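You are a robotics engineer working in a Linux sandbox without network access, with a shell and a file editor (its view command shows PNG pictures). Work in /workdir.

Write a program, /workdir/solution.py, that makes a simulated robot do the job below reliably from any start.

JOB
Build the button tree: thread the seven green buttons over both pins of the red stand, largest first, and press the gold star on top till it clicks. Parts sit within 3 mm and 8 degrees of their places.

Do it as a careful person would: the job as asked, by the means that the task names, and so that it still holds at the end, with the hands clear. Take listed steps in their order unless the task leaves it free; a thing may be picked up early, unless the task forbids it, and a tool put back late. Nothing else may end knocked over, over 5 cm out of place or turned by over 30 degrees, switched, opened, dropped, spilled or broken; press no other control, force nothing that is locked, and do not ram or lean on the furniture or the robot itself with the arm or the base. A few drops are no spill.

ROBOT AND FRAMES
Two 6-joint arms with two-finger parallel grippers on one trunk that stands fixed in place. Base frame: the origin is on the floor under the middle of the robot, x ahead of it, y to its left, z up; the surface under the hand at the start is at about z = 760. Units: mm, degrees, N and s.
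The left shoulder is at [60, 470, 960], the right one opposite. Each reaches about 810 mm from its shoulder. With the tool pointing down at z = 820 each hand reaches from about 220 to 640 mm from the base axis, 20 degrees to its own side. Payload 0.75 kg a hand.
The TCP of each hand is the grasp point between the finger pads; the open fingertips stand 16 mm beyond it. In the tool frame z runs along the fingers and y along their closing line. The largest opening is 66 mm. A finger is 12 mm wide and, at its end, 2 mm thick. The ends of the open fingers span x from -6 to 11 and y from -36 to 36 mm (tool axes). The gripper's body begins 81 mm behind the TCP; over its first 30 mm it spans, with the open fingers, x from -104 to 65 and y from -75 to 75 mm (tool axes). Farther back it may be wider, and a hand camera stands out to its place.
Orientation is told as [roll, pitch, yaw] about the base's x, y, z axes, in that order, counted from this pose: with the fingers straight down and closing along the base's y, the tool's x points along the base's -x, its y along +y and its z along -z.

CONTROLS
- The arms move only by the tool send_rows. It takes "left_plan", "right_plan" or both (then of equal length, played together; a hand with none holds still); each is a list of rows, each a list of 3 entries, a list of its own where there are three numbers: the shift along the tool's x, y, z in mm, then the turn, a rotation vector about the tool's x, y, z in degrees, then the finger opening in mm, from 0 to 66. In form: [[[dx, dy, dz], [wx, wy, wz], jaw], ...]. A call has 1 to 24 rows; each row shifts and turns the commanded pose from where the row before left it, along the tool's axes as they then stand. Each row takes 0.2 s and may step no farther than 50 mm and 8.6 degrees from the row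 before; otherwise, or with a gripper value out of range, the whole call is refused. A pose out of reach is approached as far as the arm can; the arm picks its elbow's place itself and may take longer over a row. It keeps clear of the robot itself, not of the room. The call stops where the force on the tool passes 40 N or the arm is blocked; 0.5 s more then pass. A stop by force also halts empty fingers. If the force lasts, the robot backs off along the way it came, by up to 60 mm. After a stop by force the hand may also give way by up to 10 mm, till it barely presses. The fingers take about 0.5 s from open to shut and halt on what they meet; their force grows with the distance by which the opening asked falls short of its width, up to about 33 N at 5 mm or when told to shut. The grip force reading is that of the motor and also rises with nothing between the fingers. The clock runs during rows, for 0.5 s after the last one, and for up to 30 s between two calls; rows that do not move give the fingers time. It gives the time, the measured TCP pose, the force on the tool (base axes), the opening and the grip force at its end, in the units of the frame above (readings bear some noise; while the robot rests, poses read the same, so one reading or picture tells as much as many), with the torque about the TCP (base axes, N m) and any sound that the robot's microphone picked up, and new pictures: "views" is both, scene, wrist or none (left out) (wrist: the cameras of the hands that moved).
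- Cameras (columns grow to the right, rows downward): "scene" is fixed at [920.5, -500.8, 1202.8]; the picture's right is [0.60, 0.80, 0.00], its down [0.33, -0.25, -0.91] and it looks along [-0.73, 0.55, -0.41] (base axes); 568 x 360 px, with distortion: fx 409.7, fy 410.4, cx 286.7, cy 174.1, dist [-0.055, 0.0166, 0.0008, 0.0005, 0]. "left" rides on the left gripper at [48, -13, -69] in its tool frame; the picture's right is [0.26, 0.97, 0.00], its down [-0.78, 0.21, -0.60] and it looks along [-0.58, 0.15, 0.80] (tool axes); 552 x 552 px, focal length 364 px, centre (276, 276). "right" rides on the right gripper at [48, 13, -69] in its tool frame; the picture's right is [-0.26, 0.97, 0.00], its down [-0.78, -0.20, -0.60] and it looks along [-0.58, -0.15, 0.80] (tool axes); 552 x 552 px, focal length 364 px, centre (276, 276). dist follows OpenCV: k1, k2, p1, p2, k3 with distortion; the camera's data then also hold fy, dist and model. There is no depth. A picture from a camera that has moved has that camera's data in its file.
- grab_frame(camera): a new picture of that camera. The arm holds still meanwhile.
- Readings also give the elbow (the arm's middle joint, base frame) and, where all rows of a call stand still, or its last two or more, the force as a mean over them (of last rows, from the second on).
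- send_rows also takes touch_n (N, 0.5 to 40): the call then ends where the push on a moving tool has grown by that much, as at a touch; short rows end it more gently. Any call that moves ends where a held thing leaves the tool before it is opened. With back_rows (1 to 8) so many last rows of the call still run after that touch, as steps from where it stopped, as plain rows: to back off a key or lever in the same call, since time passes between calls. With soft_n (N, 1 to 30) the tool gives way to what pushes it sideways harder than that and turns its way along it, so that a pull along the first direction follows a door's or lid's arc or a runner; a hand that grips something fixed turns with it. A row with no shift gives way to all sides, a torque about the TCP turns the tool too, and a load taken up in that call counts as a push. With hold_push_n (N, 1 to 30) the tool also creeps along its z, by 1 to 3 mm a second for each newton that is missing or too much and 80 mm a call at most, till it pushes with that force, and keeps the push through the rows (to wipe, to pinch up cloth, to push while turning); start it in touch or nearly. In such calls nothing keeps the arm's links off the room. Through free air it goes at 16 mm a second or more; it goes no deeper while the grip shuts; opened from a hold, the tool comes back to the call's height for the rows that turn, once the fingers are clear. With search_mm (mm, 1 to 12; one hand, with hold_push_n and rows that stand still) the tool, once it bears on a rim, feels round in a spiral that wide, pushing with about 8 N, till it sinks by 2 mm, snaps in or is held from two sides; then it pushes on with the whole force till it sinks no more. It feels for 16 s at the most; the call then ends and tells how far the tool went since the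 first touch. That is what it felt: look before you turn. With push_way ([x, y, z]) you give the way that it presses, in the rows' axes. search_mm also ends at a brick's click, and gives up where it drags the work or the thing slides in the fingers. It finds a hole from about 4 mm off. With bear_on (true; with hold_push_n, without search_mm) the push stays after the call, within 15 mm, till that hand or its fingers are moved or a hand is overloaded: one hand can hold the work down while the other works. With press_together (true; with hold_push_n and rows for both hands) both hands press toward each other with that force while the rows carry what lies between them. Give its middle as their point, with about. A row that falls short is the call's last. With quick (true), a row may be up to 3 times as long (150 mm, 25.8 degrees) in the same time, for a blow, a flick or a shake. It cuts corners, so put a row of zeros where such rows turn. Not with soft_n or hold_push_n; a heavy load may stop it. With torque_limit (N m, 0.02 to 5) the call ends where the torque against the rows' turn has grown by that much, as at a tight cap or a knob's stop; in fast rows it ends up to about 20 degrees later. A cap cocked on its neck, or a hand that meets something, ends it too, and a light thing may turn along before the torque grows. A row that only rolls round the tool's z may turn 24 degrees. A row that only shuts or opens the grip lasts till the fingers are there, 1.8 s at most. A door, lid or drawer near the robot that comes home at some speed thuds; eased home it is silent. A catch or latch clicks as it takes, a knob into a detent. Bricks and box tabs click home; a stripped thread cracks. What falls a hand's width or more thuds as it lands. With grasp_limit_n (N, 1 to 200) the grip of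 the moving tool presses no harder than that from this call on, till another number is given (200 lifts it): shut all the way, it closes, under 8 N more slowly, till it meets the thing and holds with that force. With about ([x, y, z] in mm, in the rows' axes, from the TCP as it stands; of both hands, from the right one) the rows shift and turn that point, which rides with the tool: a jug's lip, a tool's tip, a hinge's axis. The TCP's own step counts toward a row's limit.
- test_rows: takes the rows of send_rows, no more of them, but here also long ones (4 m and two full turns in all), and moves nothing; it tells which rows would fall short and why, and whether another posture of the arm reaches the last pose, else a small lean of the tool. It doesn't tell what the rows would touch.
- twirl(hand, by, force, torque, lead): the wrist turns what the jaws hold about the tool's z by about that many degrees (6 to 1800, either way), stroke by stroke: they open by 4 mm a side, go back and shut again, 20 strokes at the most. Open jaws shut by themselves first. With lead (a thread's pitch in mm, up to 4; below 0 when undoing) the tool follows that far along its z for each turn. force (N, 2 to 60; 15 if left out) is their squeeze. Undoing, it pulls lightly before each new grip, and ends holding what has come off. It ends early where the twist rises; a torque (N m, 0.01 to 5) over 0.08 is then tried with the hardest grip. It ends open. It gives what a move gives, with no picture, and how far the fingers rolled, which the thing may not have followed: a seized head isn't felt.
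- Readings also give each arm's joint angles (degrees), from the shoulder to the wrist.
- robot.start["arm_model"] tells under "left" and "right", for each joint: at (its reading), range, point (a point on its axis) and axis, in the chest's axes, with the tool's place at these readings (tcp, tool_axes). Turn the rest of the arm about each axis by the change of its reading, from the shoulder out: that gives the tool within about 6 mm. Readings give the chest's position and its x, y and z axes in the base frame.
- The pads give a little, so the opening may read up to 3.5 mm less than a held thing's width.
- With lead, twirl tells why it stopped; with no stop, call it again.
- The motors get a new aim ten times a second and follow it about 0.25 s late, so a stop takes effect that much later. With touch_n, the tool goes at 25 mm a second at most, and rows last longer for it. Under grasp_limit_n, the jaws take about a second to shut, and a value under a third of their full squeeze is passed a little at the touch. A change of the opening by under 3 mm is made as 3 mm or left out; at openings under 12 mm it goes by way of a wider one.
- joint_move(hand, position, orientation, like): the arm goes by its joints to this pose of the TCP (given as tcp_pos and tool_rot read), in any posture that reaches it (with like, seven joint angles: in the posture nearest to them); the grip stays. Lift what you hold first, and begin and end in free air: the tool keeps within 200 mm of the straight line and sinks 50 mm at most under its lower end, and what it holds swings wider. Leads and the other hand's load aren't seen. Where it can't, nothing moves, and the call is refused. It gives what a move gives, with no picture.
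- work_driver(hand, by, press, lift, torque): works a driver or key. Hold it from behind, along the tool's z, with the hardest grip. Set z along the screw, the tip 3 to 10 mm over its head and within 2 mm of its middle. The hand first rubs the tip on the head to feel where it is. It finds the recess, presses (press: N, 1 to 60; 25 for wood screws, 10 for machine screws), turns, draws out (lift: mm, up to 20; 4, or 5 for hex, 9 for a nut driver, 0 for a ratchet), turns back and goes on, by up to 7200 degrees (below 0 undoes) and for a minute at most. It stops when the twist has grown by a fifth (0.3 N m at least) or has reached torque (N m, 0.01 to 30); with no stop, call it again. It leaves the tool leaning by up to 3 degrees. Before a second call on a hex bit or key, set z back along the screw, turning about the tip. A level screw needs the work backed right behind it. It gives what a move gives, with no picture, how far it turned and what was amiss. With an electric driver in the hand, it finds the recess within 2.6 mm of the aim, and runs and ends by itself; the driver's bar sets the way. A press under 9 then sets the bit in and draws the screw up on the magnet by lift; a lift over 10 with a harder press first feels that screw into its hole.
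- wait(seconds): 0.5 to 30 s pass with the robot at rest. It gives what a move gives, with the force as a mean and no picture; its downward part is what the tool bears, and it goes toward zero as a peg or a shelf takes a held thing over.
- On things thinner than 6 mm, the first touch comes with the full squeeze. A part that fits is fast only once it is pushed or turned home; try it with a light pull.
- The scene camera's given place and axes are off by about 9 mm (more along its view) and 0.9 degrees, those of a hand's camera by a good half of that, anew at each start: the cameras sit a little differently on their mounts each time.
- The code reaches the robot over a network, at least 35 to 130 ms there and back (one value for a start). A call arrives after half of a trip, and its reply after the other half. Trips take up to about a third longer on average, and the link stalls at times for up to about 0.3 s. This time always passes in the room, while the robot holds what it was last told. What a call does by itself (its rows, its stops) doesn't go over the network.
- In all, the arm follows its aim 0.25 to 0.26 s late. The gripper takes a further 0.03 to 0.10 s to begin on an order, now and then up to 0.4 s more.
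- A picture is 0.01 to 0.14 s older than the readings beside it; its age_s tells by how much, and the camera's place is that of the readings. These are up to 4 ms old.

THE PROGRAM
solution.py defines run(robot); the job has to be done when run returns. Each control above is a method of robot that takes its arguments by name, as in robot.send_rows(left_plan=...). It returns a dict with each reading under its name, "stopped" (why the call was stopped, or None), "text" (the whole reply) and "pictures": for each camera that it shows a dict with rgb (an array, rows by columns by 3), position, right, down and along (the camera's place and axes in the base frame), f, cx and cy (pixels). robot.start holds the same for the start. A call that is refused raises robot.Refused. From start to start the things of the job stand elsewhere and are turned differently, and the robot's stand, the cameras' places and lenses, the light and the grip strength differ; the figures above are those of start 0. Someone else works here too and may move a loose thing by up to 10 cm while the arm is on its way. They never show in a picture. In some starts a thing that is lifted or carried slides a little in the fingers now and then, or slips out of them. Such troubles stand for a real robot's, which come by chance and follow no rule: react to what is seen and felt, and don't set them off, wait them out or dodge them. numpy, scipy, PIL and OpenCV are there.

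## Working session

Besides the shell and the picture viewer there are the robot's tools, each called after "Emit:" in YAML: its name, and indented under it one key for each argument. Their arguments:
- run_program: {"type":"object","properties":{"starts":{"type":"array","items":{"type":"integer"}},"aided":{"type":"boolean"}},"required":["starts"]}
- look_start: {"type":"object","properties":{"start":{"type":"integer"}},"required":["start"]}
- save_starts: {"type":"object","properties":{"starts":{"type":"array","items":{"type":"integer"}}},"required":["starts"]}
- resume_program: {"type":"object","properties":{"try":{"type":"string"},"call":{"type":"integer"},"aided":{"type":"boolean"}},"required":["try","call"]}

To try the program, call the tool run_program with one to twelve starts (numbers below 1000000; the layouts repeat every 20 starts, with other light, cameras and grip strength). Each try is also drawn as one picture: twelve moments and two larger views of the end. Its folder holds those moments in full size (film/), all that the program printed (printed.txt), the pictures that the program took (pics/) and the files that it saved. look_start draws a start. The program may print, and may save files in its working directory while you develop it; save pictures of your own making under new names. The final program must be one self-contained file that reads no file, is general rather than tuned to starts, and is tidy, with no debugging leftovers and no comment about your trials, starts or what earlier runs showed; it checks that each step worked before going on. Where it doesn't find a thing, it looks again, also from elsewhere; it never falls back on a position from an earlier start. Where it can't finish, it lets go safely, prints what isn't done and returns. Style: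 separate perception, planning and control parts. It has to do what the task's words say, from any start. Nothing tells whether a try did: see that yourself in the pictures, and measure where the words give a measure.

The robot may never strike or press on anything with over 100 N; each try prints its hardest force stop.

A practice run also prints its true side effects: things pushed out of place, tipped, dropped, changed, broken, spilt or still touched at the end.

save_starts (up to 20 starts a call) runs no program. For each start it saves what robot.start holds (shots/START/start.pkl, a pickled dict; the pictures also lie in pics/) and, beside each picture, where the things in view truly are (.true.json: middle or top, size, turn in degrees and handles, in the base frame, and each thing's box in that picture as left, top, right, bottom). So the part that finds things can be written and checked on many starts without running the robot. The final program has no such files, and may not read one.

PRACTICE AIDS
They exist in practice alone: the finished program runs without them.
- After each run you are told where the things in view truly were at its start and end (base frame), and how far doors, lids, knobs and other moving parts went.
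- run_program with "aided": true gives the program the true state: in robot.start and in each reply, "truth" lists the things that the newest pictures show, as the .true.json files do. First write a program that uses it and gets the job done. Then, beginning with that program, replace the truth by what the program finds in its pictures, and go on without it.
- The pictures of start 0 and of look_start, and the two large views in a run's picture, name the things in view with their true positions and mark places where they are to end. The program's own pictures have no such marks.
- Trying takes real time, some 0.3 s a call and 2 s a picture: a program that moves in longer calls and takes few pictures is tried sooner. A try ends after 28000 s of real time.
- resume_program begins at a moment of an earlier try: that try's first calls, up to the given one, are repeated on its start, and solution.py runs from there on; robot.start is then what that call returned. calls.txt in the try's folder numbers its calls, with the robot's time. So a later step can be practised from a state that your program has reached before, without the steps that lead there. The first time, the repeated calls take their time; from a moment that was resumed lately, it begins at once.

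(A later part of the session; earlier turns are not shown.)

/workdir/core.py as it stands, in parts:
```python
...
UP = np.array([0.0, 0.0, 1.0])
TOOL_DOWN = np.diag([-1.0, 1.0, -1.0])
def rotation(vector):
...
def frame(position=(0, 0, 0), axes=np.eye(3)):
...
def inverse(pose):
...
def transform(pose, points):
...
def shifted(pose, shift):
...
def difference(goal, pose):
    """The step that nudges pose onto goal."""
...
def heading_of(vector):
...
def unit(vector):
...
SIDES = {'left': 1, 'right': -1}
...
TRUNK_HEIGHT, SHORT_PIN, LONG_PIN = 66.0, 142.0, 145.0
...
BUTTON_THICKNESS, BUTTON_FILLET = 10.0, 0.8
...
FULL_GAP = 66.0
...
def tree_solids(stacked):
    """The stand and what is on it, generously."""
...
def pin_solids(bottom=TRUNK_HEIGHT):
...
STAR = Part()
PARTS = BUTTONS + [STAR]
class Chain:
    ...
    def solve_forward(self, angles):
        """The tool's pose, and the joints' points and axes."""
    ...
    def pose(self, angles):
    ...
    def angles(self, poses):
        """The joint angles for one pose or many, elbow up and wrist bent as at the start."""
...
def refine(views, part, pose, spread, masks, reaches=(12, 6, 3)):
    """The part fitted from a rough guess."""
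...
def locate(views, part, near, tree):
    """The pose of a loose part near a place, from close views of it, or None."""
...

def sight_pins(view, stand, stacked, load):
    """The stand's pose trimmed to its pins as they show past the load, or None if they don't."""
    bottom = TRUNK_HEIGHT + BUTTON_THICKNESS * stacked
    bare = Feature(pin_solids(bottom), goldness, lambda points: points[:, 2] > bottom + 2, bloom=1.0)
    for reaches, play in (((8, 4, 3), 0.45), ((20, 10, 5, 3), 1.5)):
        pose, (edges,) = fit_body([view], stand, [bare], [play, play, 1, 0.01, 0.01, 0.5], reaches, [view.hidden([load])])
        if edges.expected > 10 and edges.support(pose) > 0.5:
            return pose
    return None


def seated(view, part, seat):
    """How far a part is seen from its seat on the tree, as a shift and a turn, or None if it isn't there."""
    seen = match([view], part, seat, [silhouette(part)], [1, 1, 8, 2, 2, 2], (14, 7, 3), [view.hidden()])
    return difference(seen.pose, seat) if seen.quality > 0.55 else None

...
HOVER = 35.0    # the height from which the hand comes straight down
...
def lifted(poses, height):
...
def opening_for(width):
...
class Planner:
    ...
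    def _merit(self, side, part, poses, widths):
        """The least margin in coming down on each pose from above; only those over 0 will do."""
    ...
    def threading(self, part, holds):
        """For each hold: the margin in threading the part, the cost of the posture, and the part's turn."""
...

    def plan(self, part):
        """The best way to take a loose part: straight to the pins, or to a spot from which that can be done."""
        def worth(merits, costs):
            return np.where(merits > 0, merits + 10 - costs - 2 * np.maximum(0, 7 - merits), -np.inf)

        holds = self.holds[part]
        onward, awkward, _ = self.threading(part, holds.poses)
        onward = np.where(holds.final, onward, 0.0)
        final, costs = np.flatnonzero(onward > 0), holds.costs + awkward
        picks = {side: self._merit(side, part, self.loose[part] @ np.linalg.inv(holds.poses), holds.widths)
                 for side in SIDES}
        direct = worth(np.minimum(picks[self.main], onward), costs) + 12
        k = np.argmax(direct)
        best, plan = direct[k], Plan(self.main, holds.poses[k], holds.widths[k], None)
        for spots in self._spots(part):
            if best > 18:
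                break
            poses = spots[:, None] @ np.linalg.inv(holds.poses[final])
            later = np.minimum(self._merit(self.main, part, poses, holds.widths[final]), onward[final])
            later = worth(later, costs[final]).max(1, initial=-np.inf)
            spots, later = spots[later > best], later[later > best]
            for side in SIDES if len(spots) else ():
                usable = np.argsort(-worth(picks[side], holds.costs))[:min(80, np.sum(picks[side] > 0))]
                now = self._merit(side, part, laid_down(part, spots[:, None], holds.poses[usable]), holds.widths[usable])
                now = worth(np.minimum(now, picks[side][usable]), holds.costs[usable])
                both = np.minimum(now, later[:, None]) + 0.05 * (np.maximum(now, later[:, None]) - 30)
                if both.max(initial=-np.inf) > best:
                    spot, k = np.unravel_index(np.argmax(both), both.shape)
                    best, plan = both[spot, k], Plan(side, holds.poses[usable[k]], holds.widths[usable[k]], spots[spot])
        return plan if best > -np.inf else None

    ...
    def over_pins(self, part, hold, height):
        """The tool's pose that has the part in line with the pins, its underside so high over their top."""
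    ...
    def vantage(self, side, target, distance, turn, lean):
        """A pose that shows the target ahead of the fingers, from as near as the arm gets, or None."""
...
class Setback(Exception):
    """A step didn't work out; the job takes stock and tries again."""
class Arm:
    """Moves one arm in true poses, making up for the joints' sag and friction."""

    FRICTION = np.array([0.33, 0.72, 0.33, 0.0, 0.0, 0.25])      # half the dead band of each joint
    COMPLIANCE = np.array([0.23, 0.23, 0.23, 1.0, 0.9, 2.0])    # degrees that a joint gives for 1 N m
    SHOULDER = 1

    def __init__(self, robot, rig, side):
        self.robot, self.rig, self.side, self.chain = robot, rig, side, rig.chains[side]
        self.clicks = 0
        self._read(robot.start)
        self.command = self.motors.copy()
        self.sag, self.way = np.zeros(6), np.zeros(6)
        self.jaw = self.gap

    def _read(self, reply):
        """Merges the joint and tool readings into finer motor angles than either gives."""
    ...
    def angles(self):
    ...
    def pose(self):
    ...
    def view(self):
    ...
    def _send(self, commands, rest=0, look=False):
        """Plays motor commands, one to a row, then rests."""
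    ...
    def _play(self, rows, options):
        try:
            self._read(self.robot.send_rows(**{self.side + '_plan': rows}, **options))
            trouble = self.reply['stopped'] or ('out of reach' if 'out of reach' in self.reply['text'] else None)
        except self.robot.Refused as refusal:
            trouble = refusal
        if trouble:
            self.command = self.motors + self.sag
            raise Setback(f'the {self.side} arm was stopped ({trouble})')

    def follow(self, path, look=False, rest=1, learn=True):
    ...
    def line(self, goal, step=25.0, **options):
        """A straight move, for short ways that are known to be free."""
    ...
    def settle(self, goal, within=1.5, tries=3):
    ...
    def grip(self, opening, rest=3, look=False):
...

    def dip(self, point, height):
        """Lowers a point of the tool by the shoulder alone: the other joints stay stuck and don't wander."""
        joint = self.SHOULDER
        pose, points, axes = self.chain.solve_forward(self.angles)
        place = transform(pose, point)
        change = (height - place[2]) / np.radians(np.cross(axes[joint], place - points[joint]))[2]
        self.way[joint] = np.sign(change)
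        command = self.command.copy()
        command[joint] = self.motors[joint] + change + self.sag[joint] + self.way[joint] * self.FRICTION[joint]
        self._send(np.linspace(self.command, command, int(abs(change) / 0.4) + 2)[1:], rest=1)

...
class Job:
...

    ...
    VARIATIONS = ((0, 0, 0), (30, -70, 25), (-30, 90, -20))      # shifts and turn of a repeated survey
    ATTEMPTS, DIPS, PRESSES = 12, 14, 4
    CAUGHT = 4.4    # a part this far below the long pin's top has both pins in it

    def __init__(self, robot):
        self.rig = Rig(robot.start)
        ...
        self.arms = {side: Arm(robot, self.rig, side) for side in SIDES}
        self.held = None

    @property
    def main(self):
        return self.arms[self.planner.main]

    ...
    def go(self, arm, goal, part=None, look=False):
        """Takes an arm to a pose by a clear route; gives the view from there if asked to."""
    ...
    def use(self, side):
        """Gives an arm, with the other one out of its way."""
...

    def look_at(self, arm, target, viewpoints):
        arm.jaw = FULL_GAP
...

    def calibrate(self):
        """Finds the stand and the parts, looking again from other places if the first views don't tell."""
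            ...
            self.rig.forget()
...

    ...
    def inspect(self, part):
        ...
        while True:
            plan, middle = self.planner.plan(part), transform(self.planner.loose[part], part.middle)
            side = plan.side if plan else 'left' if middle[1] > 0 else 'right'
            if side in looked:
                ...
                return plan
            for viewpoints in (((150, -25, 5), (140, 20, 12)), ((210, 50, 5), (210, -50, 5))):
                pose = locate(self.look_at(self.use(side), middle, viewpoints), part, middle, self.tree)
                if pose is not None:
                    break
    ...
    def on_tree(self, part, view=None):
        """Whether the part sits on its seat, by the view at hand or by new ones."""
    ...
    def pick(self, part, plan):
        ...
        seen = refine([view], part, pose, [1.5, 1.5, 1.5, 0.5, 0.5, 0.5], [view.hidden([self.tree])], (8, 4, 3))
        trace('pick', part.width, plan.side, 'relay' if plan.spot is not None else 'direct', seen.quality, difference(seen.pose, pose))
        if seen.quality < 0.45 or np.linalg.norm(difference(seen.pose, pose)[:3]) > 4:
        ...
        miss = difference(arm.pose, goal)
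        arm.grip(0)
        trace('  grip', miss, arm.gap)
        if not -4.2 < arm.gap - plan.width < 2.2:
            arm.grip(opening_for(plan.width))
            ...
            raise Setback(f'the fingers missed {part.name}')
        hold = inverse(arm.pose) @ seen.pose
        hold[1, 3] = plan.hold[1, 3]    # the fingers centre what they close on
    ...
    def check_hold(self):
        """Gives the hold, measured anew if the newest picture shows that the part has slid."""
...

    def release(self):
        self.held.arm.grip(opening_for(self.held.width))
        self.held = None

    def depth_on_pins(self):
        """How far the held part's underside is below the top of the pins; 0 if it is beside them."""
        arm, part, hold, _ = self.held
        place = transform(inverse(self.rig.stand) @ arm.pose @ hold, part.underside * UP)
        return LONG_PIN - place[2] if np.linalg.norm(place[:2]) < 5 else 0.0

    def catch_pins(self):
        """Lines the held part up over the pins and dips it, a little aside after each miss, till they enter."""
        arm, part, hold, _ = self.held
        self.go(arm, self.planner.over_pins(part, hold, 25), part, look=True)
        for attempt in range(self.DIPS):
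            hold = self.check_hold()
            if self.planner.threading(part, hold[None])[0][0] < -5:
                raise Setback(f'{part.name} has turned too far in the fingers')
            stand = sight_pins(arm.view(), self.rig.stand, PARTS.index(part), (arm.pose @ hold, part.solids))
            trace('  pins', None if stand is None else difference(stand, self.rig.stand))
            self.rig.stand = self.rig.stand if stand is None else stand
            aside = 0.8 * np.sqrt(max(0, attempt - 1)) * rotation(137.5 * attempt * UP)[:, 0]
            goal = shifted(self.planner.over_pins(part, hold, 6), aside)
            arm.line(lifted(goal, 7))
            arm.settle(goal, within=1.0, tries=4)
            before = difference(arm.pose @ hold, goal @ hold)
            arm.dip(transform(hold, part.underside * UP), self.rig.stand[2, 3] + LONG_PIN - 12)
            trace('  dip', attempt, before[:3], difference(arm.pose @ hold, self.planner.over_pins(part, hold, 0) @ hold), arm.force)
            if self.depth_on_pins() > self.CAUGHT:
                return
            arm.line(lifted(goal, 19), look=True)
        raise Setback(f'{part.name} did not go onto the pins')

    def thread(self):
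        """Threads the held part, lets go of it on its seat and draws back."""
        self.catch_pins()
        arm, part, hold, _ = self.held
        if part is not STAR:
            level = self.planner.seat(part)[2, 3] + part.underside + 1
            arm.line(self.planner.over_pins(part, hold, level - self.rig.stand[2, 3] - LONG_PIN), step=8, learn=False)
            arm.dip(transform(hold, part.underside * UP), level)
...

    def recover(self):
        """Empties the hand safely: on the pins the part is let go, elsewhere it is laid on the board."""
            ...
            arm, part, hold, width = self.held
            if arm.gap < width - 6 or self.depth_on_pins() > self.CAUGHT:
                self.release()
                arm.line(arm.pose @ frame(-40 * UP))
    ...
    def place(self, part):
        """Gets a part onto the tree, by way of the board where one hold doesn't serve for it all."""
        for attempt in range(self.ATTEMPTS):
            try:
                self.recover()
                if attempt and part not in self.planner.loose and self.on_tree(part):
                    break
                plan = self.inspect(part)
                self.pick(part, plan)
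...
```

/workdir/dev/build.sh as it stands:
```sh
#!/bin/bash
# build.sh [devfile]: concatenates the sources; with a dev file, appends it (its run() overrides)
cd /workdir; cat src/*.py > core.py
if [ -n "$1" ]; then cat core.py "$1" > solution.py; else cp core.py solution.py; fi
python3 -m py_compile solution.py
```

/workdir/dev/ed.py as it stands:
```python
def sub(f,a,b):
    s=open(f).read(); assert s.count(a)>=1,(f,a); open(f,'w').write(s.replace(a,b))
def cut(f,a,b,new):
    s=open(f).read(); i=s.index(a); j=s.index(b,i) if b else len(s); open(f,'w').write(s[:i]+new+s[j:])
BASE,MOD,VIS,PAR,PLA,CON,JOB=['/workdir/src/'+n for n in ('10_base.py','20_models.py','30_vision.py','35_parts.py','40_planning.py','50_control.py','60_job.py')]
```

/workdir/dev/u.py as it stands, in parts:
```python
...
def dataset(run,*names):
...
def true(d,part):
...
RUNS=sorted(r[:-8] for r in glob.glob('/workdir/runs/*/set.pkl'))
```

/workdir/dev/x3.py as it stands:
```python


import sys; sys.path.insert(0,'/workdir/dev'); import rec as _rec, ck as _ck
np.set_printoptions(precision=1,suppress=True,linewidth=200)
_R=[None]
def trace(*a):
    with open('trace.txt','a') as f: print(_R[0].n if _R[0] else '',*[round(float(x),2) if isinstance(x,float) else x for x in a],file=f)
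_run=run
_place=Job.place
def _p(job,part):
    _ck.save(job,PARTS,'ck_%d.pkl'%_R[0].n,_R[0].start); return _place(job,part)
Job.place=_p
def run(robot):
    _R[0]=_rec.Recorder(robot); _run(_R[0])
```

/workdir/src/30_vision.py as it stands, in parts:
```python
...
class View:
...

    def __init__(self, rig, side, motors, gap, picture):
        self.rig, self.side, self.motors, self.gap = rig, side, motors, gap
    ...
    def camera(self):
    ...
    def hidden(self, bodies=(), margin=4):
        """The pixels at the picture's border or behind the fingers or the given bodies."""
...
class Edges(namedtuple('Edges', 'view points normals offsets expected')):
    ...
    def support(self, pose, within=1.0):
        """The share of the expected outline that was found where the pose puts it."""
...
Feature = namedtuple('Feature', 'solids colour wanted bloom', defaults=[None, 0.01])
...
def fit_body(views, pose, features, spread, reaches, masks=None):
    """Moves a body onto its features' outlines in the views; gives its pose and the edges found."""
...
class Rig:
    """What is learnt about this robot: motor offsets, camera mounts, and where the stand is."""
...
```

View /workdir/dev/m.png

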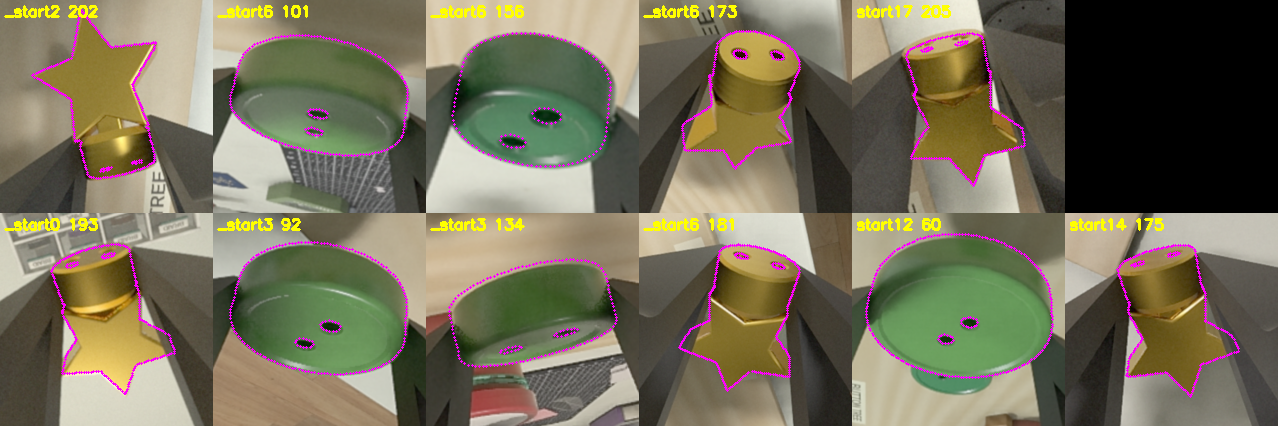

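```bash
cd /workdir; cat > dev/t34.py <<'EOF'
from u import *
core.trace=lambda *a:None
def sp(view,stand,stacked,load,play,zs,ys):
    bottom=TRUNK_HEIGHT+BUTTON_THICKNESS*stacked
    bare=Feature(pin_solids(bottom),goldness,lambda p:p[:,2]>bottom+2,bloom=1.0)
    for reaches,pl in (((8,4,3),play),((20,10,5,3),1.5)):
        pose,(e,)=fit_body([view],stand,[bare],[pl,pl,zs,.01,.01,ys],reaches,[view.hidden([load])])
        if e.expected>10 and e.support(pose)>.5: return pose
V={'old':(.45,1,.5,0),'anch':(.45,1,.5,1),'a2':(1,.3,1.5,1),'a3':(1,.05,1.5,1),'a4':(.45,.3,1.5,1),'a5':(1,.3,.7,1),'a6':(2,.3,3,1),'a7':(1,.6,1.5,1)}
out={k:[] for k in V}
for run in RUNS:
    D=list(dataset(run,'sight_pins')); 
    if not D: continue
    base=D[0]['rig'].stand; S={k:base.copy() for k in V}
    for d in D:
        v,_,stacked,load=d['a']; part=PARTS[stacked]; t=true(d,part); ts=true(d,'tree stand')
        for k,(play,zs,ys,anch) in V.items():
            prior=S[k].copy()
            if anch: prior[2,3]=base[2,3]
            r=sp(v,prior,stacked,load,play,zs,ys)
            if r is not None: S[k]=r
            if t and ts:
                c=transform(load[0],[0,0,25*(part is STAR)]); e=(c-S[k][:3,3]-[0,0,73])-(np.array(t['centre'])-ts['centre'])
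                ey=(heading_of(load[0][:3,1])-heading_of(S[k][:3,1])-t['yaw']+ts['yaw']+90)%180-90
                away=unit((S[k][:3,3]-v.camera[:3,3])*[1,1,0])
                out[k].append([part is STAR,r is None,e@away,np.cross(away,e)[2],e[2],ey,(heading_of(S[k][:3,1])-ts['yaw']+90)%180-90,np.linalg.norm(e[:2])])
for k in V:
    for s in (0,1):
        o=np.array(out[k]); o=o[o[:,0]==s]; o=o[abs(o[:,5])<9]
        print(k,s,len(o),int(o[:,1].sum()),'mean',o[:,2:7].mean(0),'sd',o[:,2:7].std(0),'lat',np.percentile(o[:,7],[50,90,98]))
EOF
time python3 dev/t34.py
```

```text
old 0 153 7 mean [ 0.46  0.04 -0.06 -0.04 -0.04] sd [1.06 0.44 1.26 1.4  1.15] lat [0.79 2.08 3.1 ]
old 1 20 0 mean [0.25 0.24 0.46 0.47 0.13] sd [1.27 0.47 0.57 1.52 0.82] lat [1.   2.2  2.97]
anch 0 153 7 mean [ 0.37  0.04  0.11 -0.07 -0.02] sd [0.96 0.44 0.9  1.42 1.12] lat [0.77 1.83 2.68]
anch 1 20 0 mean [0.33 0.24 0.64 0.47 0.14] sd [1.34 0.47 0.59 1.55 0.87] lat [1.02 2.47 3.17]
a2 0 153 6 mean [ 0.23  0.04  0.33 -0.26  0.18] sd [0.93 0.43 0.74 1.71 1.3 ] lat [0.81 1.7  2.24]
a2 1 20 0 mean [0.63 0.25 0.59 0.33 0.27] sd [1.33 0.47 0.54 1.76 1.32] lat [1.03 3.   3.26]
a3 0 153 7 mean [ 0.2   0.04  0.36 -0.27  0.19] sd [0.92 0.44 0.74 1.73 1.32] lat [0.83 1.61 2.1 ]
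a3 1 20 0 mean [0.48 0.24 0.43 0.32 0.28] sd [1.35 0.47 0.71 1.94 1.48] lat [0.98 2.72 3.06]
a4 0 153 6 mean [ 0.07  0.04  0.35 -0.33  0.25] sd [0.89 0.43 0.74 1.8  1.4 ] lat [0.75 1.67 2.14]
a4 1 20 0 mean [ 0.06  0.23  0.57  0.62 -0.02] sd [1.33 0.47 0.58 2.06 1.44] lat [1.16 2.43 2.74]
a5 0 153 7 mean [ 0.32  0.04  0.31 -0.17  0.09] sd [0.95 0.44 0.74 1.55 1.18] lat [0.81 1.79 2.35]
a5 1 20 0 mean [0.71 0.25 0.59 0.35 0.25] sd [1.33 0.47 0.56 1.69 1.22] lat [1.02 3.03 3.46]
a6 0 153 7 mean [ 0.28  0.04  0.34 -0.33  0.24] sd [0.98 0.43 0.74 1.79 1.42] lat [0.89 1.73 2.16]
a6 1 20 0 mean [0.83 0.25 0.58 0.14 0.46] sd [1.33 0.47 0.52 2.18 1.91] lat [1.17 3.13 3.37]
a7 0 153 6 mean [ 0.27  0.04  0.28 -0.25  0.17] sd [0.94 0.43 0.75 1.66 1.25] lat [0.82 1.79 2.21]
a7 1 20 0 mean [0.63 0.25 0.63 0.35 0.26] sd [1.34 0.47 0.53 1.73 1.26] lat [1.04 3.08 3.25]
real	0m21.988s
user	0m21.537s
sys	0m0.560s
```

```bash
cd /workdir; cat > dev/x5.py <<'EOF'


def run(robot):
    r=robot.start
    def show(tag,r): print(tag,r['time_s'],r['right_tcp_pos'],r['right_tool_rot'],r['right_force'],r['stopped'],[l for l in r['text'].splitlines() if not l.startswith(('left_','right_','chest','time','right joints'))])
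    Z=[[0,0,0],[0,0,0],44]
    show('start',r)
    p=list(r['right_tcp_pos']); p[2]+=25; o=r['right_tool_rot']
    print('goal',p,o)
    try: r=robot.joint_move(hand='right',position=p,orientation=o,like=r['right_joint angles']); show('jm',r)
    except robot.Refused as e: print('refused',e)
    r=robot.send_rows(right_plan=[Z]*2); show('zero',r)
    p=[330,-150,900]; o=[0,0,0]; print('goal',p,o)
    r=robot.joint_move(hand='right',position=[340,-100,1000],orientation=o); show('jm',r)
    r=robot.joint_move(hand='right',position=p,orientation=o,like=r['right_joint angles']); show('jm',r)
    r=robot.send_rows(right_plan=[Z]*2); show('zero',r)
    r=robot.send_rows(right_plan=[[[0,0,10],[0,0,0],44]]*2); show('down20',r)
    r=robot.send_rows(right_plan=[[[0,0,-10],[0,0,0],44]]*2); show('up20',r)
    p=r['right_tcp_pos']; o=r['right_tool_rot']; print('goal',p,o)
    r=robot.joint_move(hand='right',position=p,orientation=o,like=r['right_joint angles']); show('jm same',r)
    r=robot.send_rows(right_plan=[Z]*2); show('zero',r)
    r=robot.send_rows(right_plan=[[[0,0,8],[0,0,0],44]]*20,touch_n=8); show('touch',r)
    r=robot.send_rows(right_plan=[Z]*2); show('zero',r)
    r=robot.send_rows(right_plan=[[[0,0,-10],[0,0,0],44]]*3); show('up30',r)
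    r=robot.send_rows(right_plan=[[[0,0,10],[0,0,0],44]]*15); show('into board',r)
    r=robot.send_rows(right_plan=[Z]*2); show('zero',r)
    r=robot.send_rows(right_plan=[[[0,0,-10],[0,0,0],44]]*3); show('up30',r)
EOF
dev/build.sh dev/x5.py
```

```text
(no output)
```

Emit:
resume_program:
  try: "014_start18"
  call: 244

```text
start 18: the program ran to its end; ended at 511 s after 15 calls; force stops 1, the hardest at 47 N; side effects: none; picture: runs/015_start18/film.png
truly, at the start (base frame, mm): jumbo button middle [493.0, -260.0, 771.0], turned -45.0 degrees; jumbo button middle [430.0, 252.0, 774.0], turned -134.0 degrees; jumbo button middle [463.0, -117.0, 774.0], turned -161.0 degrees; jumbo button middle [300.0, -270.0, 774.0], turned 61.0 degrees; jumbo button middle [495.0, 24.0, 770.0], turned -76.0 degrees; jumbo button middle [485.0, 114.0, 772.0], turned -86.0 degrees; jumbo button middle [361.0, -105.0, 774.0], turned 6.0 degrees; star topper middle [295.0, 43.0, 779.0], turned 17.0 degrees; tree stand middle [415.0, 0.0, 842.0], turned -90.0 degrees; button tree board middle [375.0, 0.0, 769.0], turned -90.0 degrees; foam square sheet middle [589.0, 180.0, 763.0], turned -73.0 degrees; paper top hat middle [631.0, 1.0, 764.0], turned -3.0 degrees; white card scrap middle [645.0, 1.0, 762.0], its own corners [[615.0, 64.0, 762.0], [610.0, -63.0, 762.0], [683.0, -62.0, 762.0], [681.0, 65.0, 762.0]], 100% lying open; clear tape runner cap middle [678.0, 119.0, 768.0], turned 46.0 degrees
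truly, at the end (base frame, mm): jumbo button middle [422.0, 11.0, 840.0], turned -83.0 degrees; jumbo button middle [422.0, 11.0, 850.0], turned -83.0 degrees; jumbo button middle [422.0, 11.0, 860.0], turned 98.0 degrees; jumbo button middle [422.0, 11.0, 870.0], turned -82.0 degrees; jumbo button middle [422.0, 11.0, 880.0], turned -82.0 degrees; jumbo button middle [422.0, 9.0, 890.0], turned 98.0 degrees; jumbo button middle [368.0, -95.0, 774.0], turned 6.0 degrees; star topper middle [302.0, 53.0, 779.0], turned 17.0 degrees; button tree board middle [382.0, 10.0, 769.0], turned -90.0 degrees; tree stand middle [422.0, 10.0, 842.0], turned -83.0 degrees; paper top hat middle [631.0, 1.0, 764.0], turned -3.0 degrees; white card scrap middle [645.0, 1.0, 762.0], its own corners [[615.0, 64.0, 762.0], [610.0, -63.0, 762.0], [683.0, -62.0, 762.0], [681.0, 65.0, 762.0]], 100% lying open; grid mat middle [702.0, 0.0, 761.0], turned -90.0 degrees; tape runner middle [753.0, -151.0, 770.0], turned -71.0 degrees; red card front middle [595.0, 615.0, 760.0], turned -87.0 degrees; foam square sheet middle [589.0, 180.0, 763.0], turned -73.0 degrees
start 489.6 [414.3, 15.4, 935.9] [-3.5, -25.8, 73.5] [-3.8, -4.1, -1.0] None ["right hand out of reach, approached as far as the arm can: row 1 (row 1: the arm can't take that pose from this posture; short by 0.0 mm and 5.0 degrees)"]
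goal [414.3, 15.4, 960.9] [-3.5, -25.8, 73.5]
jm 490.5 [411.4, 12.0, 944.7] [-2.8, -23.9, 73.5] [-8.6, -10.1, -2.7] None []
zero 491.4 [411.2, 11.8, 945.2] [-2.8, -23.8, 73.5] [-8.0, -10.4, -2.9] None []
goal [330, -150, 900] [0, 0, 0]
jm 493.2 [342.2, -99.7, 985.3] [-1.3, 1.0, 0.3] [8.9, 10.7, 2.1] None []
jm 494.5 [327.9, -150.5, 888.3] [-1.4, 1.2, 0.0] [7.2, 10.0, -1.6] None []
zero 495.5 [327.7, -150.9, 888.1] [-1.4, 1.2, 0.0] [6.3, 9.4, -1.7] None []
down20 496.4 [328.4, -149.8, 877.9] [-0.4, 0.3, 0.0] [0.8, 1.4, 3.6] None []
up20 497.4 [324.4, -154.9, 883.3] [-2.0, 1.7, 0.0] [-1.1, 0.0, -5.6] None []
goal [324.4, -154.9, 883.3] [-2.0, 1.7, 0.0]
jm same 498.2 [323.9, -155.1, 880.6] [-2.3, 2.0, 0.0] [0.9, 1.9, 3.5] None []
zero 499.2 [323.8, -155.3, 880.4] [-2.3, 2.0, 0.0] [1.5, 0.6, 3.1] None []
touch 504.2 [321.1, -159.0, 785.3] [-2.3, 2.0, -0.1] [-1.2, -1.9, 0.7] stopped in row 14 (right hand): the force on the tool changed by as much as was asked; the commanded pose now lies on the row's line, as far along as the tool got ["stopped in row 14 (right hand): the force on the tool changed by as much as was asked; the commanded pose now lies on the row's line, as far along as the tool got"]
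zero 505.1 [321.1, -159.0, 785.3] [-2.3, 2.0, -0.1] [-3.0, -3.7, 0.6] None []
up30 506.3 [318.4, -162.0, 807.1] [-3.3, 2.8, -0.1] [-1.1, -1.3, -5.6] None []
into board 508.4 [329.7, -148.7, 784.8] [0.4, -0.1, 0.1] [0.2, -0.4, 1.7] stopped in row 8 (right hand): the force on the tool passed its limit at 47 N (the readings are from after the stop); the commanded pose is now the measured one ['stops so far: 1, the hardest at 47 N', 'stopped in row 8 (right hand): the force on the tool passed its limit at 47 N (the readings are from after the stop); the commanded pose is now the measured one']
zero 509.4 [329.0, -149.5, 784.9] [0.1, 0.1, 0.1] [-0.7, -0.9, 0.8] None ['stops so far: 1, the hardest at 47 N']
up30 510.6 [325.2, -153.8, 805.8] [-1.0, 1.0, 0.1] [-1.4, -1.3, -6.1] None ['stops so far: 1, the hardest at 47 N']
```

```bash
cd /workdir; python3 - <<'EOF'
import glob,re,numpy as np,sys
sys.path.insert(0,'dev'); import rec
B=[];S=[]
for d in sorted(glob.glob('runs/01[234]_start*')):
    w=None; L=None
    for l in open(d+'/trace.txt'):
        p=l.split()
        if len(p)>2 and p[1]=='pick': w=int(p[2])
        if len(p)>2 and p[1]=='dip':
            v=[np.array(x.split(),float) for x in re.findall(r'\[(.*?)\]',l)]
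            L=L or rec.load(d); T=L[int(p[0])][2].get('truth',[])
            t=[t for t in T if (t['name']=='star topper' if w==24 else t['name']=='jumbo button' and t['size'][0]==w)]
            if t: (S if w==24 else B).append((round(-v[1][2],1),915-(t[0]['centre'][2]-(25 if w==24 else 5)),round(np.linalg.norm(v[0][:2]),1),v[2][2]))
for X in (B,S):
    X=np.array(sorted(X)); print(len(X)); print(' '.join('%.1f/%d'%(a,b) for a,b,_,_ in X if a<9.5))
    for lo,hi in((0,.7),(.7,1.2),(1.2,2),(2,9)):
        m=(X[:,2]>=lo)&(X[:,2]<hi); print(lo,hi,m.sum(),(X[m,1]>4.5).mean().round(2) if m.any() else '')
EOF
```

```text
157
-1.5/0 -1.3/0 -0.9/0 -0.8/0 0.0/0 0.0/0 0.1/0 0.5/0 0.6/0 0.7/0 1.3/0 1.5/0 1.6/0 1.6/0 1.6/3 1.9/0 2.5/0 2.5/4 2.8/4 3.2/0 3.5/0 3.7/0 4.0/0 4.1/0 4.4/0 5.0/6 5.9/7 7.6/7 7.9/9 8.3/8 8.3/10 8.7/8 8.9/10 9.0/9 9.3/10 9.3/11 9.3/11
0 0.7 87 0.87
0.7 1.2 48 0.85
1.2 2 12 0.92
2 9 10 0.4
20
-0.3/0 4.8/7 5.3/7 5.7/8 5.9/8 6.0/8 6.2/8 6.4/8 6.6/8 6.6/8 6.8/8 6.9/8 6.9/8 7.0/8 7.0/8 7.0/8 7.1/8 7.5/8 7.8/8 8.9/7
0 0.7 13 1.0
0.7 1.2 6 1.0
1.2 2 1 0.0
2 9 0 
```

```bash
cd /workdir; dev/build.sh dev/x3.py; cat > dev/t35.py <<'EOF'
# lag of each joint against its way, from the recorded rows
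from u import *
out={}
for run in RUNS:
    L=rec.load(run); start=L[0][2]; rig=Rig(start)
    class R: pass
    R.start=start
    arms={s:Arm(R,rig,s) for s in SIDES}; cmd={s:arms[s].chain.pose(arms[s].motors) for s in SIDES}; data={s:[] for s in SIDES}
    for n,(a,k,r) in enumerate(L[1:],1):
        if r['stopped'] or 'out of reach' in r['text']: break
        for s in SIDES:
            if s+'_plan' in k:
                A=arms[s]; path=[A.chain.angles(cmd[s])]
                for sh,w,j in k[s+'_plan']: cmd[s]=cmd[s]@frame(sh,rotation(w)); path.append(A.chain.angles(cmd[s]))
                m0=A.motors; A._read(r); data[s].append((n,np.array(path),m0,A.motors,A.gap))
    out[run]=data
pickle.dump(out,open('dev/lag.pkl','wb'))
EOF
python3 dev/t35.py; cat > dev/t36.py <<'EOF'
from u import *
out=pickle.load(open('dev/lag.pkl','rb'))
for run,data in out.items():
    for s,D in data.items():
        if len(D)<100: continue
        F=[[] for _ in range(6)]
        for a,b in zip(D,D[1:]):
            wa,wb=a[3]-a[2],b[3]-b[2]; la,lb=a[1][-1]-a[3],b[1][-1]-b[3]
            if abs(wb).max()<3 and abs(wa).max()<5:
                for j in range(6):
                    if wa[j]*wb[j]<0 and min(abs(wa[j]),abs(wb[j]))>.1: F[j].append((lb[j]-la[j])*np.sign(wb[j])/2)
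        print(run[-11:],s[0],' | '.join('%2d %5.2f %.2f'%(len(f),np.median(f),1.48*np.median(abs(f-np.median(f)))) if f else ' '*13 for f in F))
EOF
python3 dev/t36.py
```

```text
/012_start0 r 11  0.25 0.01 |  8  0.68 0.03 | 10  0.07 0.28 | 13 -0.08 0.05 | 24 -0.13 0.09 |  6  0.15 0.13
/012_start2 r  3  0.28 0.05 |  5  0.67 0.01 |  8  0.25 0.42 | 10 -0.09 0.07 | 18 -0.10 0.06 |  6  0.14 0.15
/012_start3 l 29  0.20 0.07 |  7  0.73 0.64 |  8  0.25 0.05 | 13 -0.10 0.08 |  9 -0.08 0.11 | 13  0.14 0.07
/012_start4 r  2  0.25 0.01 |  8  0.73 0.14 |  8  0.26 0.07 | 10 -0.11 0.08 | 17 -0.09 0.11 | 13  0.18 0.12
/012_start5 l 19  0.23 0.06 | 11  0.73 0.16 | 14  0.28 0.14 | 19 -0.06 0.12 | 18 -0.04 0.13 | 21  0.14 0.21
/012_start6 l  9  0.26 0.03 |  2  0.79 0.25 | 10  0.27 0.04 | 14 -0.08 0.06 | 11 -0.08 0.08 | 11  0.13 0.09
013_start10 l 12  0.22 0.01 |  9  0.67 0.08 | 10  0.19 0.12 |  8 -0.03 0.04 | 20 -0.14 0.09 |  9  0.10 0.15
013_start11 r  8  0.24 0.08 | 11  0.62 0.08 | 11  0.29 0.03 | 10 -0.07 0.04 | 16 -0.14 0.08 | 11  0.17 0.13
/013_start6 l  7  0.22 0.04 | 10  0.69 0.09 |  9  0.24 0.18 | 14 -0.07 0.08 | 17 -0.12 0.15 |  9  0.11 0.17
/013_start7 r  2  0.27 0.00 |               |  7  0.23 0.26 |  4 -0.10 0.06 |  7 -0.14 0.11 |  9  0.07 0.10
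/013_start8 r               |  4  0.66 0.15 |  4  0.22 0.18 |  8 -0.06 0.09 | 12 -0.09 0.05 |  6  0.16 0.14
/013_start9 r  7  0.29 0.02 | 14  0.65 0.05 | 12  0.24 0.35 | 10 -0.08 0.01 | 13 -0.02 0.14 | 11  0.22 0.11
014_start12 l  7  0.27 0.04 |               |  8  0.12 0.36 |  5 -0.09 0.08 | 16 -0.13 0.06 |  4  0.17 0.06
014_start13 r 24  0.23 0.08 |  5  0.67 0.02 | 10  0.23 0.05 | 13 -0.11 0.08 | 19 -0.12 0.10 | 12  0.09 0.11
014_start14 l  2  0.28 0.00 |  8  0.70 0.09 |  8  0.24 0.12 | 14 -0.06 0.06 | 15 -0.10 0.08 | 10  0.21 0.12
014_start15 r 20  0.21 0.04 |  3  0.84 0.02 |  8  0.29 0.12 |  9 -0.08 0.03 | 18 -0.07 0.08 |  7  0.18 0.11
014_start17 r 16  0.25 0.07 | 12  0.69 0.07 | 11  0.24 0.07 | 12 -0.06 0.12 | 20 -0.10 0.10 | 11  0.14 0.09
014_start18 r 36  0.20 0.06 | 11  0.78 0.20 | 17  0.33 0.12 | 20 -0.10 0.06 | 26 -0.11 0.09 | 18  0.10 0.14
014_start19 r               |  6  0.63 0.10 |  4  0.34 0.12 |  7 -0.06 0.11 | 12 -0.10 0.07 |  5  0.09 0.20
```

```bash
cd /workdir; cat > dev/t37.py <<'EOF'
from u import *
out=pickle.load(open('dev/lag.pkl','rb'))
# J1: lag against the command's last step beyond the motor's start
rows=[]
for run,data in out.items():
    for s,D in data.items():
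        for n,path,m0,m1,gap in D:
            st=np.diff(path,axis=0); mv=np.flatnonzero(abs(st).max(1)>1e-4)
            if not len(mv): continue
            rows.append(np.r_[len(mv),abs(m1-m0).max(),path[-1]-m0,path[-1]-m1,st[mv[-1]],path[0]-m0])
rows=np.array(rows); j=0
small=rows[rows[:,1]<4]
print('J1 small moves: push (command - start) -> lag, n, sd')
for lo,hi in zip([0,.2,.3,.35,.4,.45,.5,.6,.7,.9,1.2,2],[.2,.3,.35,.4,.45,.5,.6,.7,.9,1.2,2,5]):
    p=small[:,2+j]; sg=np.sign(p); m=(abs(p)>=lo)&(abs(p)<hi); rev=small[:,20+j]*sg<-.05
    print(lo,hi,[(int(k.sum()),np.round([np.median(small[k,8+j]*sg[k]),np.std(small[k,8+j]*sg[k])],2)) for k in (m&rev,m&~rev) if k.any()])
big=rows[abs(rows[:,2])>4]; sg=np.sign(big[:,14]); print('big',np.percentile(big[:,8]*sg,[10,50,90]))
EOF
python3 dev/t37.py
```

```text
J1 small moves: push (command - start) -> lag, n, sd
0 0.2 [(13, array([0.12, 0.08])), (263, array([0.12, 0.06]))]
0.2 0.3 [(36, array([0.18, 0.11])), (301, array([0.23, 0.05]))]
0.3 0.35 [(32, array([0.27, 0.12])), (184, array([0.31, 0.05]))]
0.35 0.4 [(47, array([0.23, 0.12])), (168, array([0.35, 0.07]))]
0.4 0.45 [(42, array([0.26, 0.12])), (106, array([0.39, 0.07]))]
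0.45 0.5 [(64, array([0.29, 0.14])), (77, array([0.44, 0.07]))]
0.5 0.6 [(149, array([0.31, 0.15])), (108, array([0.48, 0.09]))]
0.6 0.7 [(73, array([0.27, 0.12])), (57, array([0.49, 0.1 ]))]
0.7 0.9 [(59, array([0.25, 0.17])), (71, array([0.43, 0.17]))]
0.9 1.2 [(1, array([0.05, 0.  ])), (30, array([0.31, 0.16]))]
1.2 2 [(7, array([0.37, 0.23]))]
2 5 []
big [-0.31  0.13  0.42]
```

```bash
cd /workdir/dev; cat > e45.py <<'EOF'
from ed import *
# perception
cut(PAR,'def sight_pins(','def seated(','''def sight_pins(view, stand, stacked, load):
    """The stand's pose trimmed, at the same height, to its pins as they show past the load, or None."""
    bottom, masks = TRUNK_HEIGHT + BUTTON_THICKNESS * stacked, [view.hidden([load])]
    bare = Feature(pin_solids(bottom), goldness, lambda points: points[:, 2] > bottom + 2, bloom=1.0)
    for reaches, play in (((8, 4, 3), 0.45), ((20, 10, 5, 3), 1.5)):
        pose, (edges,) = fit_body([view], stand, [bare], [play, play, 0.01, 0.01, 0.01, 0.8], reaches, masks)
        if edges.expected > 10 and edges.support(pose) > 0.5:
            return pose
    return None


''')
# control
sub(CON,"    SHOULDER = 1\n","    SHOULDER, WRIST = 1, [3, 4]\n")
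sub(CON,'''            self.command = self.motors + self.sag
            raise Setback(f'the {self.side} arm was stopped ({trouble})')
''','''            self._stay()
            raise Setback(f'the {self.side} arm was stopped ({str(trouble).split(";")[0]})')

    def _stay(self):
        """Commands the arm to stay where it is, since a stop leaves the commanded pose in doubt."""
        self.command = self.motors + self.sag
        pose = self.chain.pose(self.command)
        orientation = Rotation.from_matrix(pose[:3, :3] @ TOOL_DOWN).as_euler('xyz', degrees=True)
        try:
            self._read(self.robot.joint_move(hand=self.side, position=pose[:3, 3].tolist(), orientation=orientation.tolist(),
                                             like=self.reply[self.side + '_joint angles']))
        except self.robot.Refused:
            self.command = self.motors
''')
sub(CON,'''    def dip(self, point, height):''','''    def _levers(self, point):
        """Where a point of the tool is, and how far a degree of each joint moves it."""
        pose, points, axes = self.chain.solve_forward(self.angles)
        place = transform(pose, point)
        return place, np.radians(np.cross(axes, place - points))

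    def trim(self, point, goal):
        """Moves a point of the tool the last bit across by the wrist, which doesn't stick as the big joints do."""
        place, levers = self._levers(point)
        levers, error, command = levers[self.WRIST, :2], (goal - place)[:2], self.command.copy()
        if np.linalg.norm(error) > 0.5:
            command[self.WRIST] += np.linalg.solve(levers @ levers.T + 2 * np.eye(2), levers @ error)
            self._send([command], rest=1)

    def dip(self, point, height):''')
sub(CON,'''        joint = self.SHOULDER
        pose, points, axes = self.chain.solve_forward(self.angles)
        place = transform(pose, point)
        change = (height - place[2]) / np.radians(np.cross(axes[joint], place - points[joint]))[2]
''','''        joint, (place, levers) = self.SHOULDER, self._levers(point)
        change = (height - place[2]) / levers[joint, 2]
''')
# planning
sub(PLA,'''    def plan(self, part):
        """The best way to take a loose part: straight to the pins, or to a spot from which that can be done."""
''','''    def plan(self, part, shunned=()):
        """The best way to take a loose part: straight to the pins, or to a spot from which that can be done.

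        Shunned are the closing lines, in the base's axes, of grips that have failed.
        """
''')
sub(PLA,'''        picks = {side: self._merit(side, part, self.loose[part] @ np.linalg.inv(holds.poses), holds.widths)
                 for side in SIDES}
        direct = worth(np.minimum(picks[self.main], onward), costs) + 12
''','''        grips = self.loose[part] @ np.linalg.inv(holds.poses)
        picks = {side: self._merit(side, part, grips, holds.widths) for side in SIDES}
        doubts = 15 * np.sum(np.abs(grips[:, :3, 1] @ np.reshape(shunned, (-1, 3)).T) > 0.97, axis=1)
        direct = worth(np.minimum(picks[self.main], onward), costs + doubts) + 12
''')
sub(PLA,"usable = np.argsort(-worth(picks[side], holds.costs))[","usable = np.argsort(-worth(picks[side], holds.costs + doubts))[")
sub(PLA,"picks[side][usable]), holds.costs[usable])","picks[side][usable]), (holds.costs + doubts)[usable])")
# job
cut(JOB,"    ATTEMPTS, DIPS, PRESSES","    def __init__",'''    CLOSE_VIEWS = (((150, -25, 5), (140, 20, 12), (160, 60, 5), (160, -65, 5), (180, 0, 25), (190, 100, 0)),
                   ((220, 50, 5), (220, -50, 5), (240, 10, 20), (240, -100, 0)))    # distance, turn and lean
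    ASIDE = ((0, 0), (0, 0), (1.6, 0), (-1.6, 0), (0, 1.3), (0, -1.3), (3, 0), (-3, 0),
             (1.6, 1.5), (-1.6, -1.5), (1.6, -1.5), (-1.6, 1.5))    # of each dip, along and across the camera's view
    CAUGHT = {'button': 6.0, 'star': 4.4}    # a part this far below the long pin's top has both pins in it
    ATTEMPTS, PRESSES = 12, 4

''')
sub(JOB,"        self.held = None\n\n    @property\n    def main","        self.held = None\n        self.failed_grips = []\n\n    @property\n    def main")
cut(JOB,"    def look_at(","    def calibrate(",'''    def look_at(self, arm, target, viewpoints, count=None):
        """Views of a target from those of the viewpoints that the arm gets to, or from the first so many."""
        arm.jaw = FULL_GAP
        goals = [self.planner.vantage(arm.side, target, *viewpoint) for viewpoint in viewpoints]
        return [self.go(arm, goal, look=True) for goal in [goal for goal in goals if goal is not None][:count]]

''')
sub(JOB,"plan, middle = self.planner.plan(part), transform(self.planner.loose[part], part.middle)\n","plan, middle = self.planner.plan(part, self.failed_grips), transform(self.planner.loose[part], part.middle)\n")
sub(JOB,'''            for viewpoints in (((150, -25, 5), (140, 20, 12)), ((210, 50, 5), (210, -50, 5))):
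                pose = locate(self.look_at(self.use(side), middle, viewpoints), part, middle, self.tree)
''','''            for viewpoints in self.CLOSE_VIEWS:
                pose = locate(self.look_at(self.use(side), middle, viewpoints, count=2), part, middle, self.tree)
''')
cut(JOB,"        trace('pick'","        hold = inverse(arm.pose) @ seen.pose",'''        trace('pick', part.width, plan.side, 'relay' if plan.spot is not None else 'direct', seen.quality, seen.pose is None or difference(seen.pose, pose))
        if seen.quality < 0.5 or np.linalg.norm(difference(seen.pose, pose) / [1, 1, 1, 3, 3, 3]) > 4.5:
            raise Setback(f'{part.name} has moved')
        goal = shifted(pose, difference(seen.pose, pose)[:3]) @ inverse(plan.hold)
        arm.settle(lifted(goal, 15), within=2.0)
        arm.settle(goal, within=1.5)
        trace('  reach', difference(arm.pose, goal))
        arm.grip(0)
        trace('  grip', arm.gap)
        if not -4.2 < arm.gap - plan.width < 2.2:
            self.failed_grips.append(goal[:3, 1])
            arm.grip(opening_for(plan.width))
            arm.line(lifted(goal, HOVER))
            raise Setback(f'the fingers missed {part.name}')
''')
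cut(JOB,"    def release(self):","    def recover(self):",'''    def release(self):
        held, self.held = self.held, None
        held.arm.grip(opening_for(held.width))

    def is_on_pins(self):
        """Whether the held part is in line with the pins and well below their top."""
        arm, part, hold, _ = self.held
        place = transform(inverse(self.rig.stand) @ arm.pose @ hold, part.underside * UP)
        return np.linalg.norm(place[:2]) < 7 and LONG_PIN - place[2] > self.CAUGHT[part.kind]

    def catch_pins(self):
        """Lines the held part up over the pins and dips it, a little aside after each miss, till they enter."""
        arm, part, hold, _ = self.held
        self.go(arm, self.planner.over_pins(part, hold, 25), part, look=True)
        for aside in self.ASIDE:
            hold, view = self.check_hold(), arm.view()
            if self.planner.threading(part, hold[None])[0][0] < -5:
                raise Setback(f'{part.name} has turned too far in the fingers')
            stand = sight_pins(view, self.rig.stand, PARTS.index(part), (arm.pose @ hold, part.solids))
            trace('  pins', None if stand is None else difference(stand, self.rig.stand))
            self.rig.stand = self.rig.stand if stand is None else stand
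            along = rotation(heading_of((self.rig.stand - view.camera)[:3, 3]) * UP)
            goal = shifted(self.planner.over_pins(part, hold, 6), along[:, :2] @ aside)
            underside = transform(hold, part.underside * UP)
            arm.line(lifted(goal, 7))
            arm.settle(goal, within=1.2 if part is STAR else 2.0, tries=4)
            trace('  settled', difference(arm.pose @ hold, goal @ hold)[:3])
            arm.trim(underside, transform(goal, underside))
            before = difference(arm.pose @ hold, goal @ hold)
            arm.dip(underside, self.rig.stand[2, 3] + LONG_PIN - 12)
            trace('  dip', self.ASIDE.index(aside), before[:3], difference(arm.pose @ hold, self.planner.over_pins(part, hold, 0) @ hold), arm.force)
            if self.is_on_pins():
                return
            arm.line(lifted(goal, 19), look=True)
        raise Setback(f'{part.name} did not go onto the pins')

    def thread(self):
        """Threads the held part, lets go of it on its seat and draws back."""
        self.catch_pins()
        arm, part, hold, _ = self.held
        if part is not STAR:
            seat, underside = self.planner.seat(part), transform(hold, part.underside * UP)
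            level = seat[2, 3] + part.underside + 1
            arm.line(self.planner.over_pins(part, hold, level - self.rig.stand[2, 3] - LONG_PIN), step=8, learn=False)
            if abs(transform(arm.pose, underside)[2] - level) < 8:
                arm.dip(underside, level)
            trace('  down', difference(arm.pose @ hold, seat)[:3], arm.force)
        self.release()
        arm.line(arm.pose @ frame(-55 * UP), look=True)

''')
sub(JOB,'''            if arm.gap < width - 6 or self.depth_on_pins() > self.CAUGHT:
''','''            arm.grip(0)
            if arm.gap < width - 6 or self.is_on_pins():
''')
sub(JOB,'''        for attempt in range(self.ATTEMPTS):
            try:
                self.recover()
                if attempt and part not in self.planner.loose and self.on_tree(part):
                    break
''','''        self.failed_grips = []
        for attempt in range(self.ATTEMPTS):
            try:
                self.recover()
                if attempt % 4 == 3:
                    self.planner.loose.pop(part, None)    # takes stock of all that lies about
                if attempt and part not in self.planner.loose and self.on_tree(part):
                    break
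''')
EOF
python3 e45.py; cd ..; dev/build.sh dev/x3.py
cat > dev/t38.py <<'EOF'
from u import *
core.trace=lambda *a:None
Q=[]
for run in RUNS:
    for d in dataset(run,'refine'):
        views,part,pose,spread,_,reaches=d['a']; tree=(d['stand'],tree_solids(d['stacked']))
        s=refine(views,part,pose,spread,[views[0].hidden([tree])],reaches)
        m=9 if s.pose is None else np.linalg.norm(difference(s.pose,pose)/[1,1,1,3,3,3]); Q.append((part is STAR,s.quality,m))
        if s.quality<.72 or m>2.5: print(run[-11:],d['n'],part.width,round(s.quality,2),round(d['r']['quality'],2),round(m,1))
Q=np.array(Q)
for s in (0,1): print(np.percentile(Q[Q[:,0]==s,1:],[10,50,90],axis=0).T)
EOF
python3 dev/t38.py
```

```text
/012_start2 196 24 0.82 0.82 2.7
/012_start3 188 24 0.89 0.82 4.2
/012_start5 40 58 0.0 0.01 9
/013_start6 158 25 0.95 0.92 2.7
/013_start7 148 25 0.21 0.2 10.7
/013_start9 64 46 0.97 0.98 2.9
/013_start9 118 35 1.0 1.0 3.2
014_start12 180 24 0.85 0.85 2.7
014_start16 50 52 0.0 0.0 9
014_start18 258 30 0.54 0.55 2.6
014_start18 273 30 0.25 0.56 6.0
014_start18 280 30 0.35 0.69 5.1
014_start18 287 30 0.32 0.16 5.4
014_start18 294 30 0.29 0.55 5.4
014_start18 298 30 0.34 0.65 4.5
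014_start18 305 30 0.27 0.64 5.8
014_start18 312 30 0.3 0.64 5.8
014_start18 319 30 0.29 0.59 5.8
014_start18 326 30 0.32 0.6 5.7
[[0.95 1.   1.  ]
 [0.35 0.75 2.1 ]]
[[0.78 0.89 0.95]
 [0.75 1.14 2.48]]
```

```bash
cd /workdir/dev; python3 - <<'EOF'
from ed import *
sub(JOB,"seen.quality < 0.5 or np.linalg.norm(difference(seen.pose, pose) / [1, 1, 1, 3, 3, 3]) > 4.5","seen.quality < 0.6 or np.linalg.norm(difference(seen.pose, pose) / [1, 1, 1, 3, 3, 3]) > 5")
EOF
cd ..; dev/build.sh dev/x3.py; python3 -m pyflakes core.py 2>/dev/null | grep -v trace
```

```text
(no output)
```

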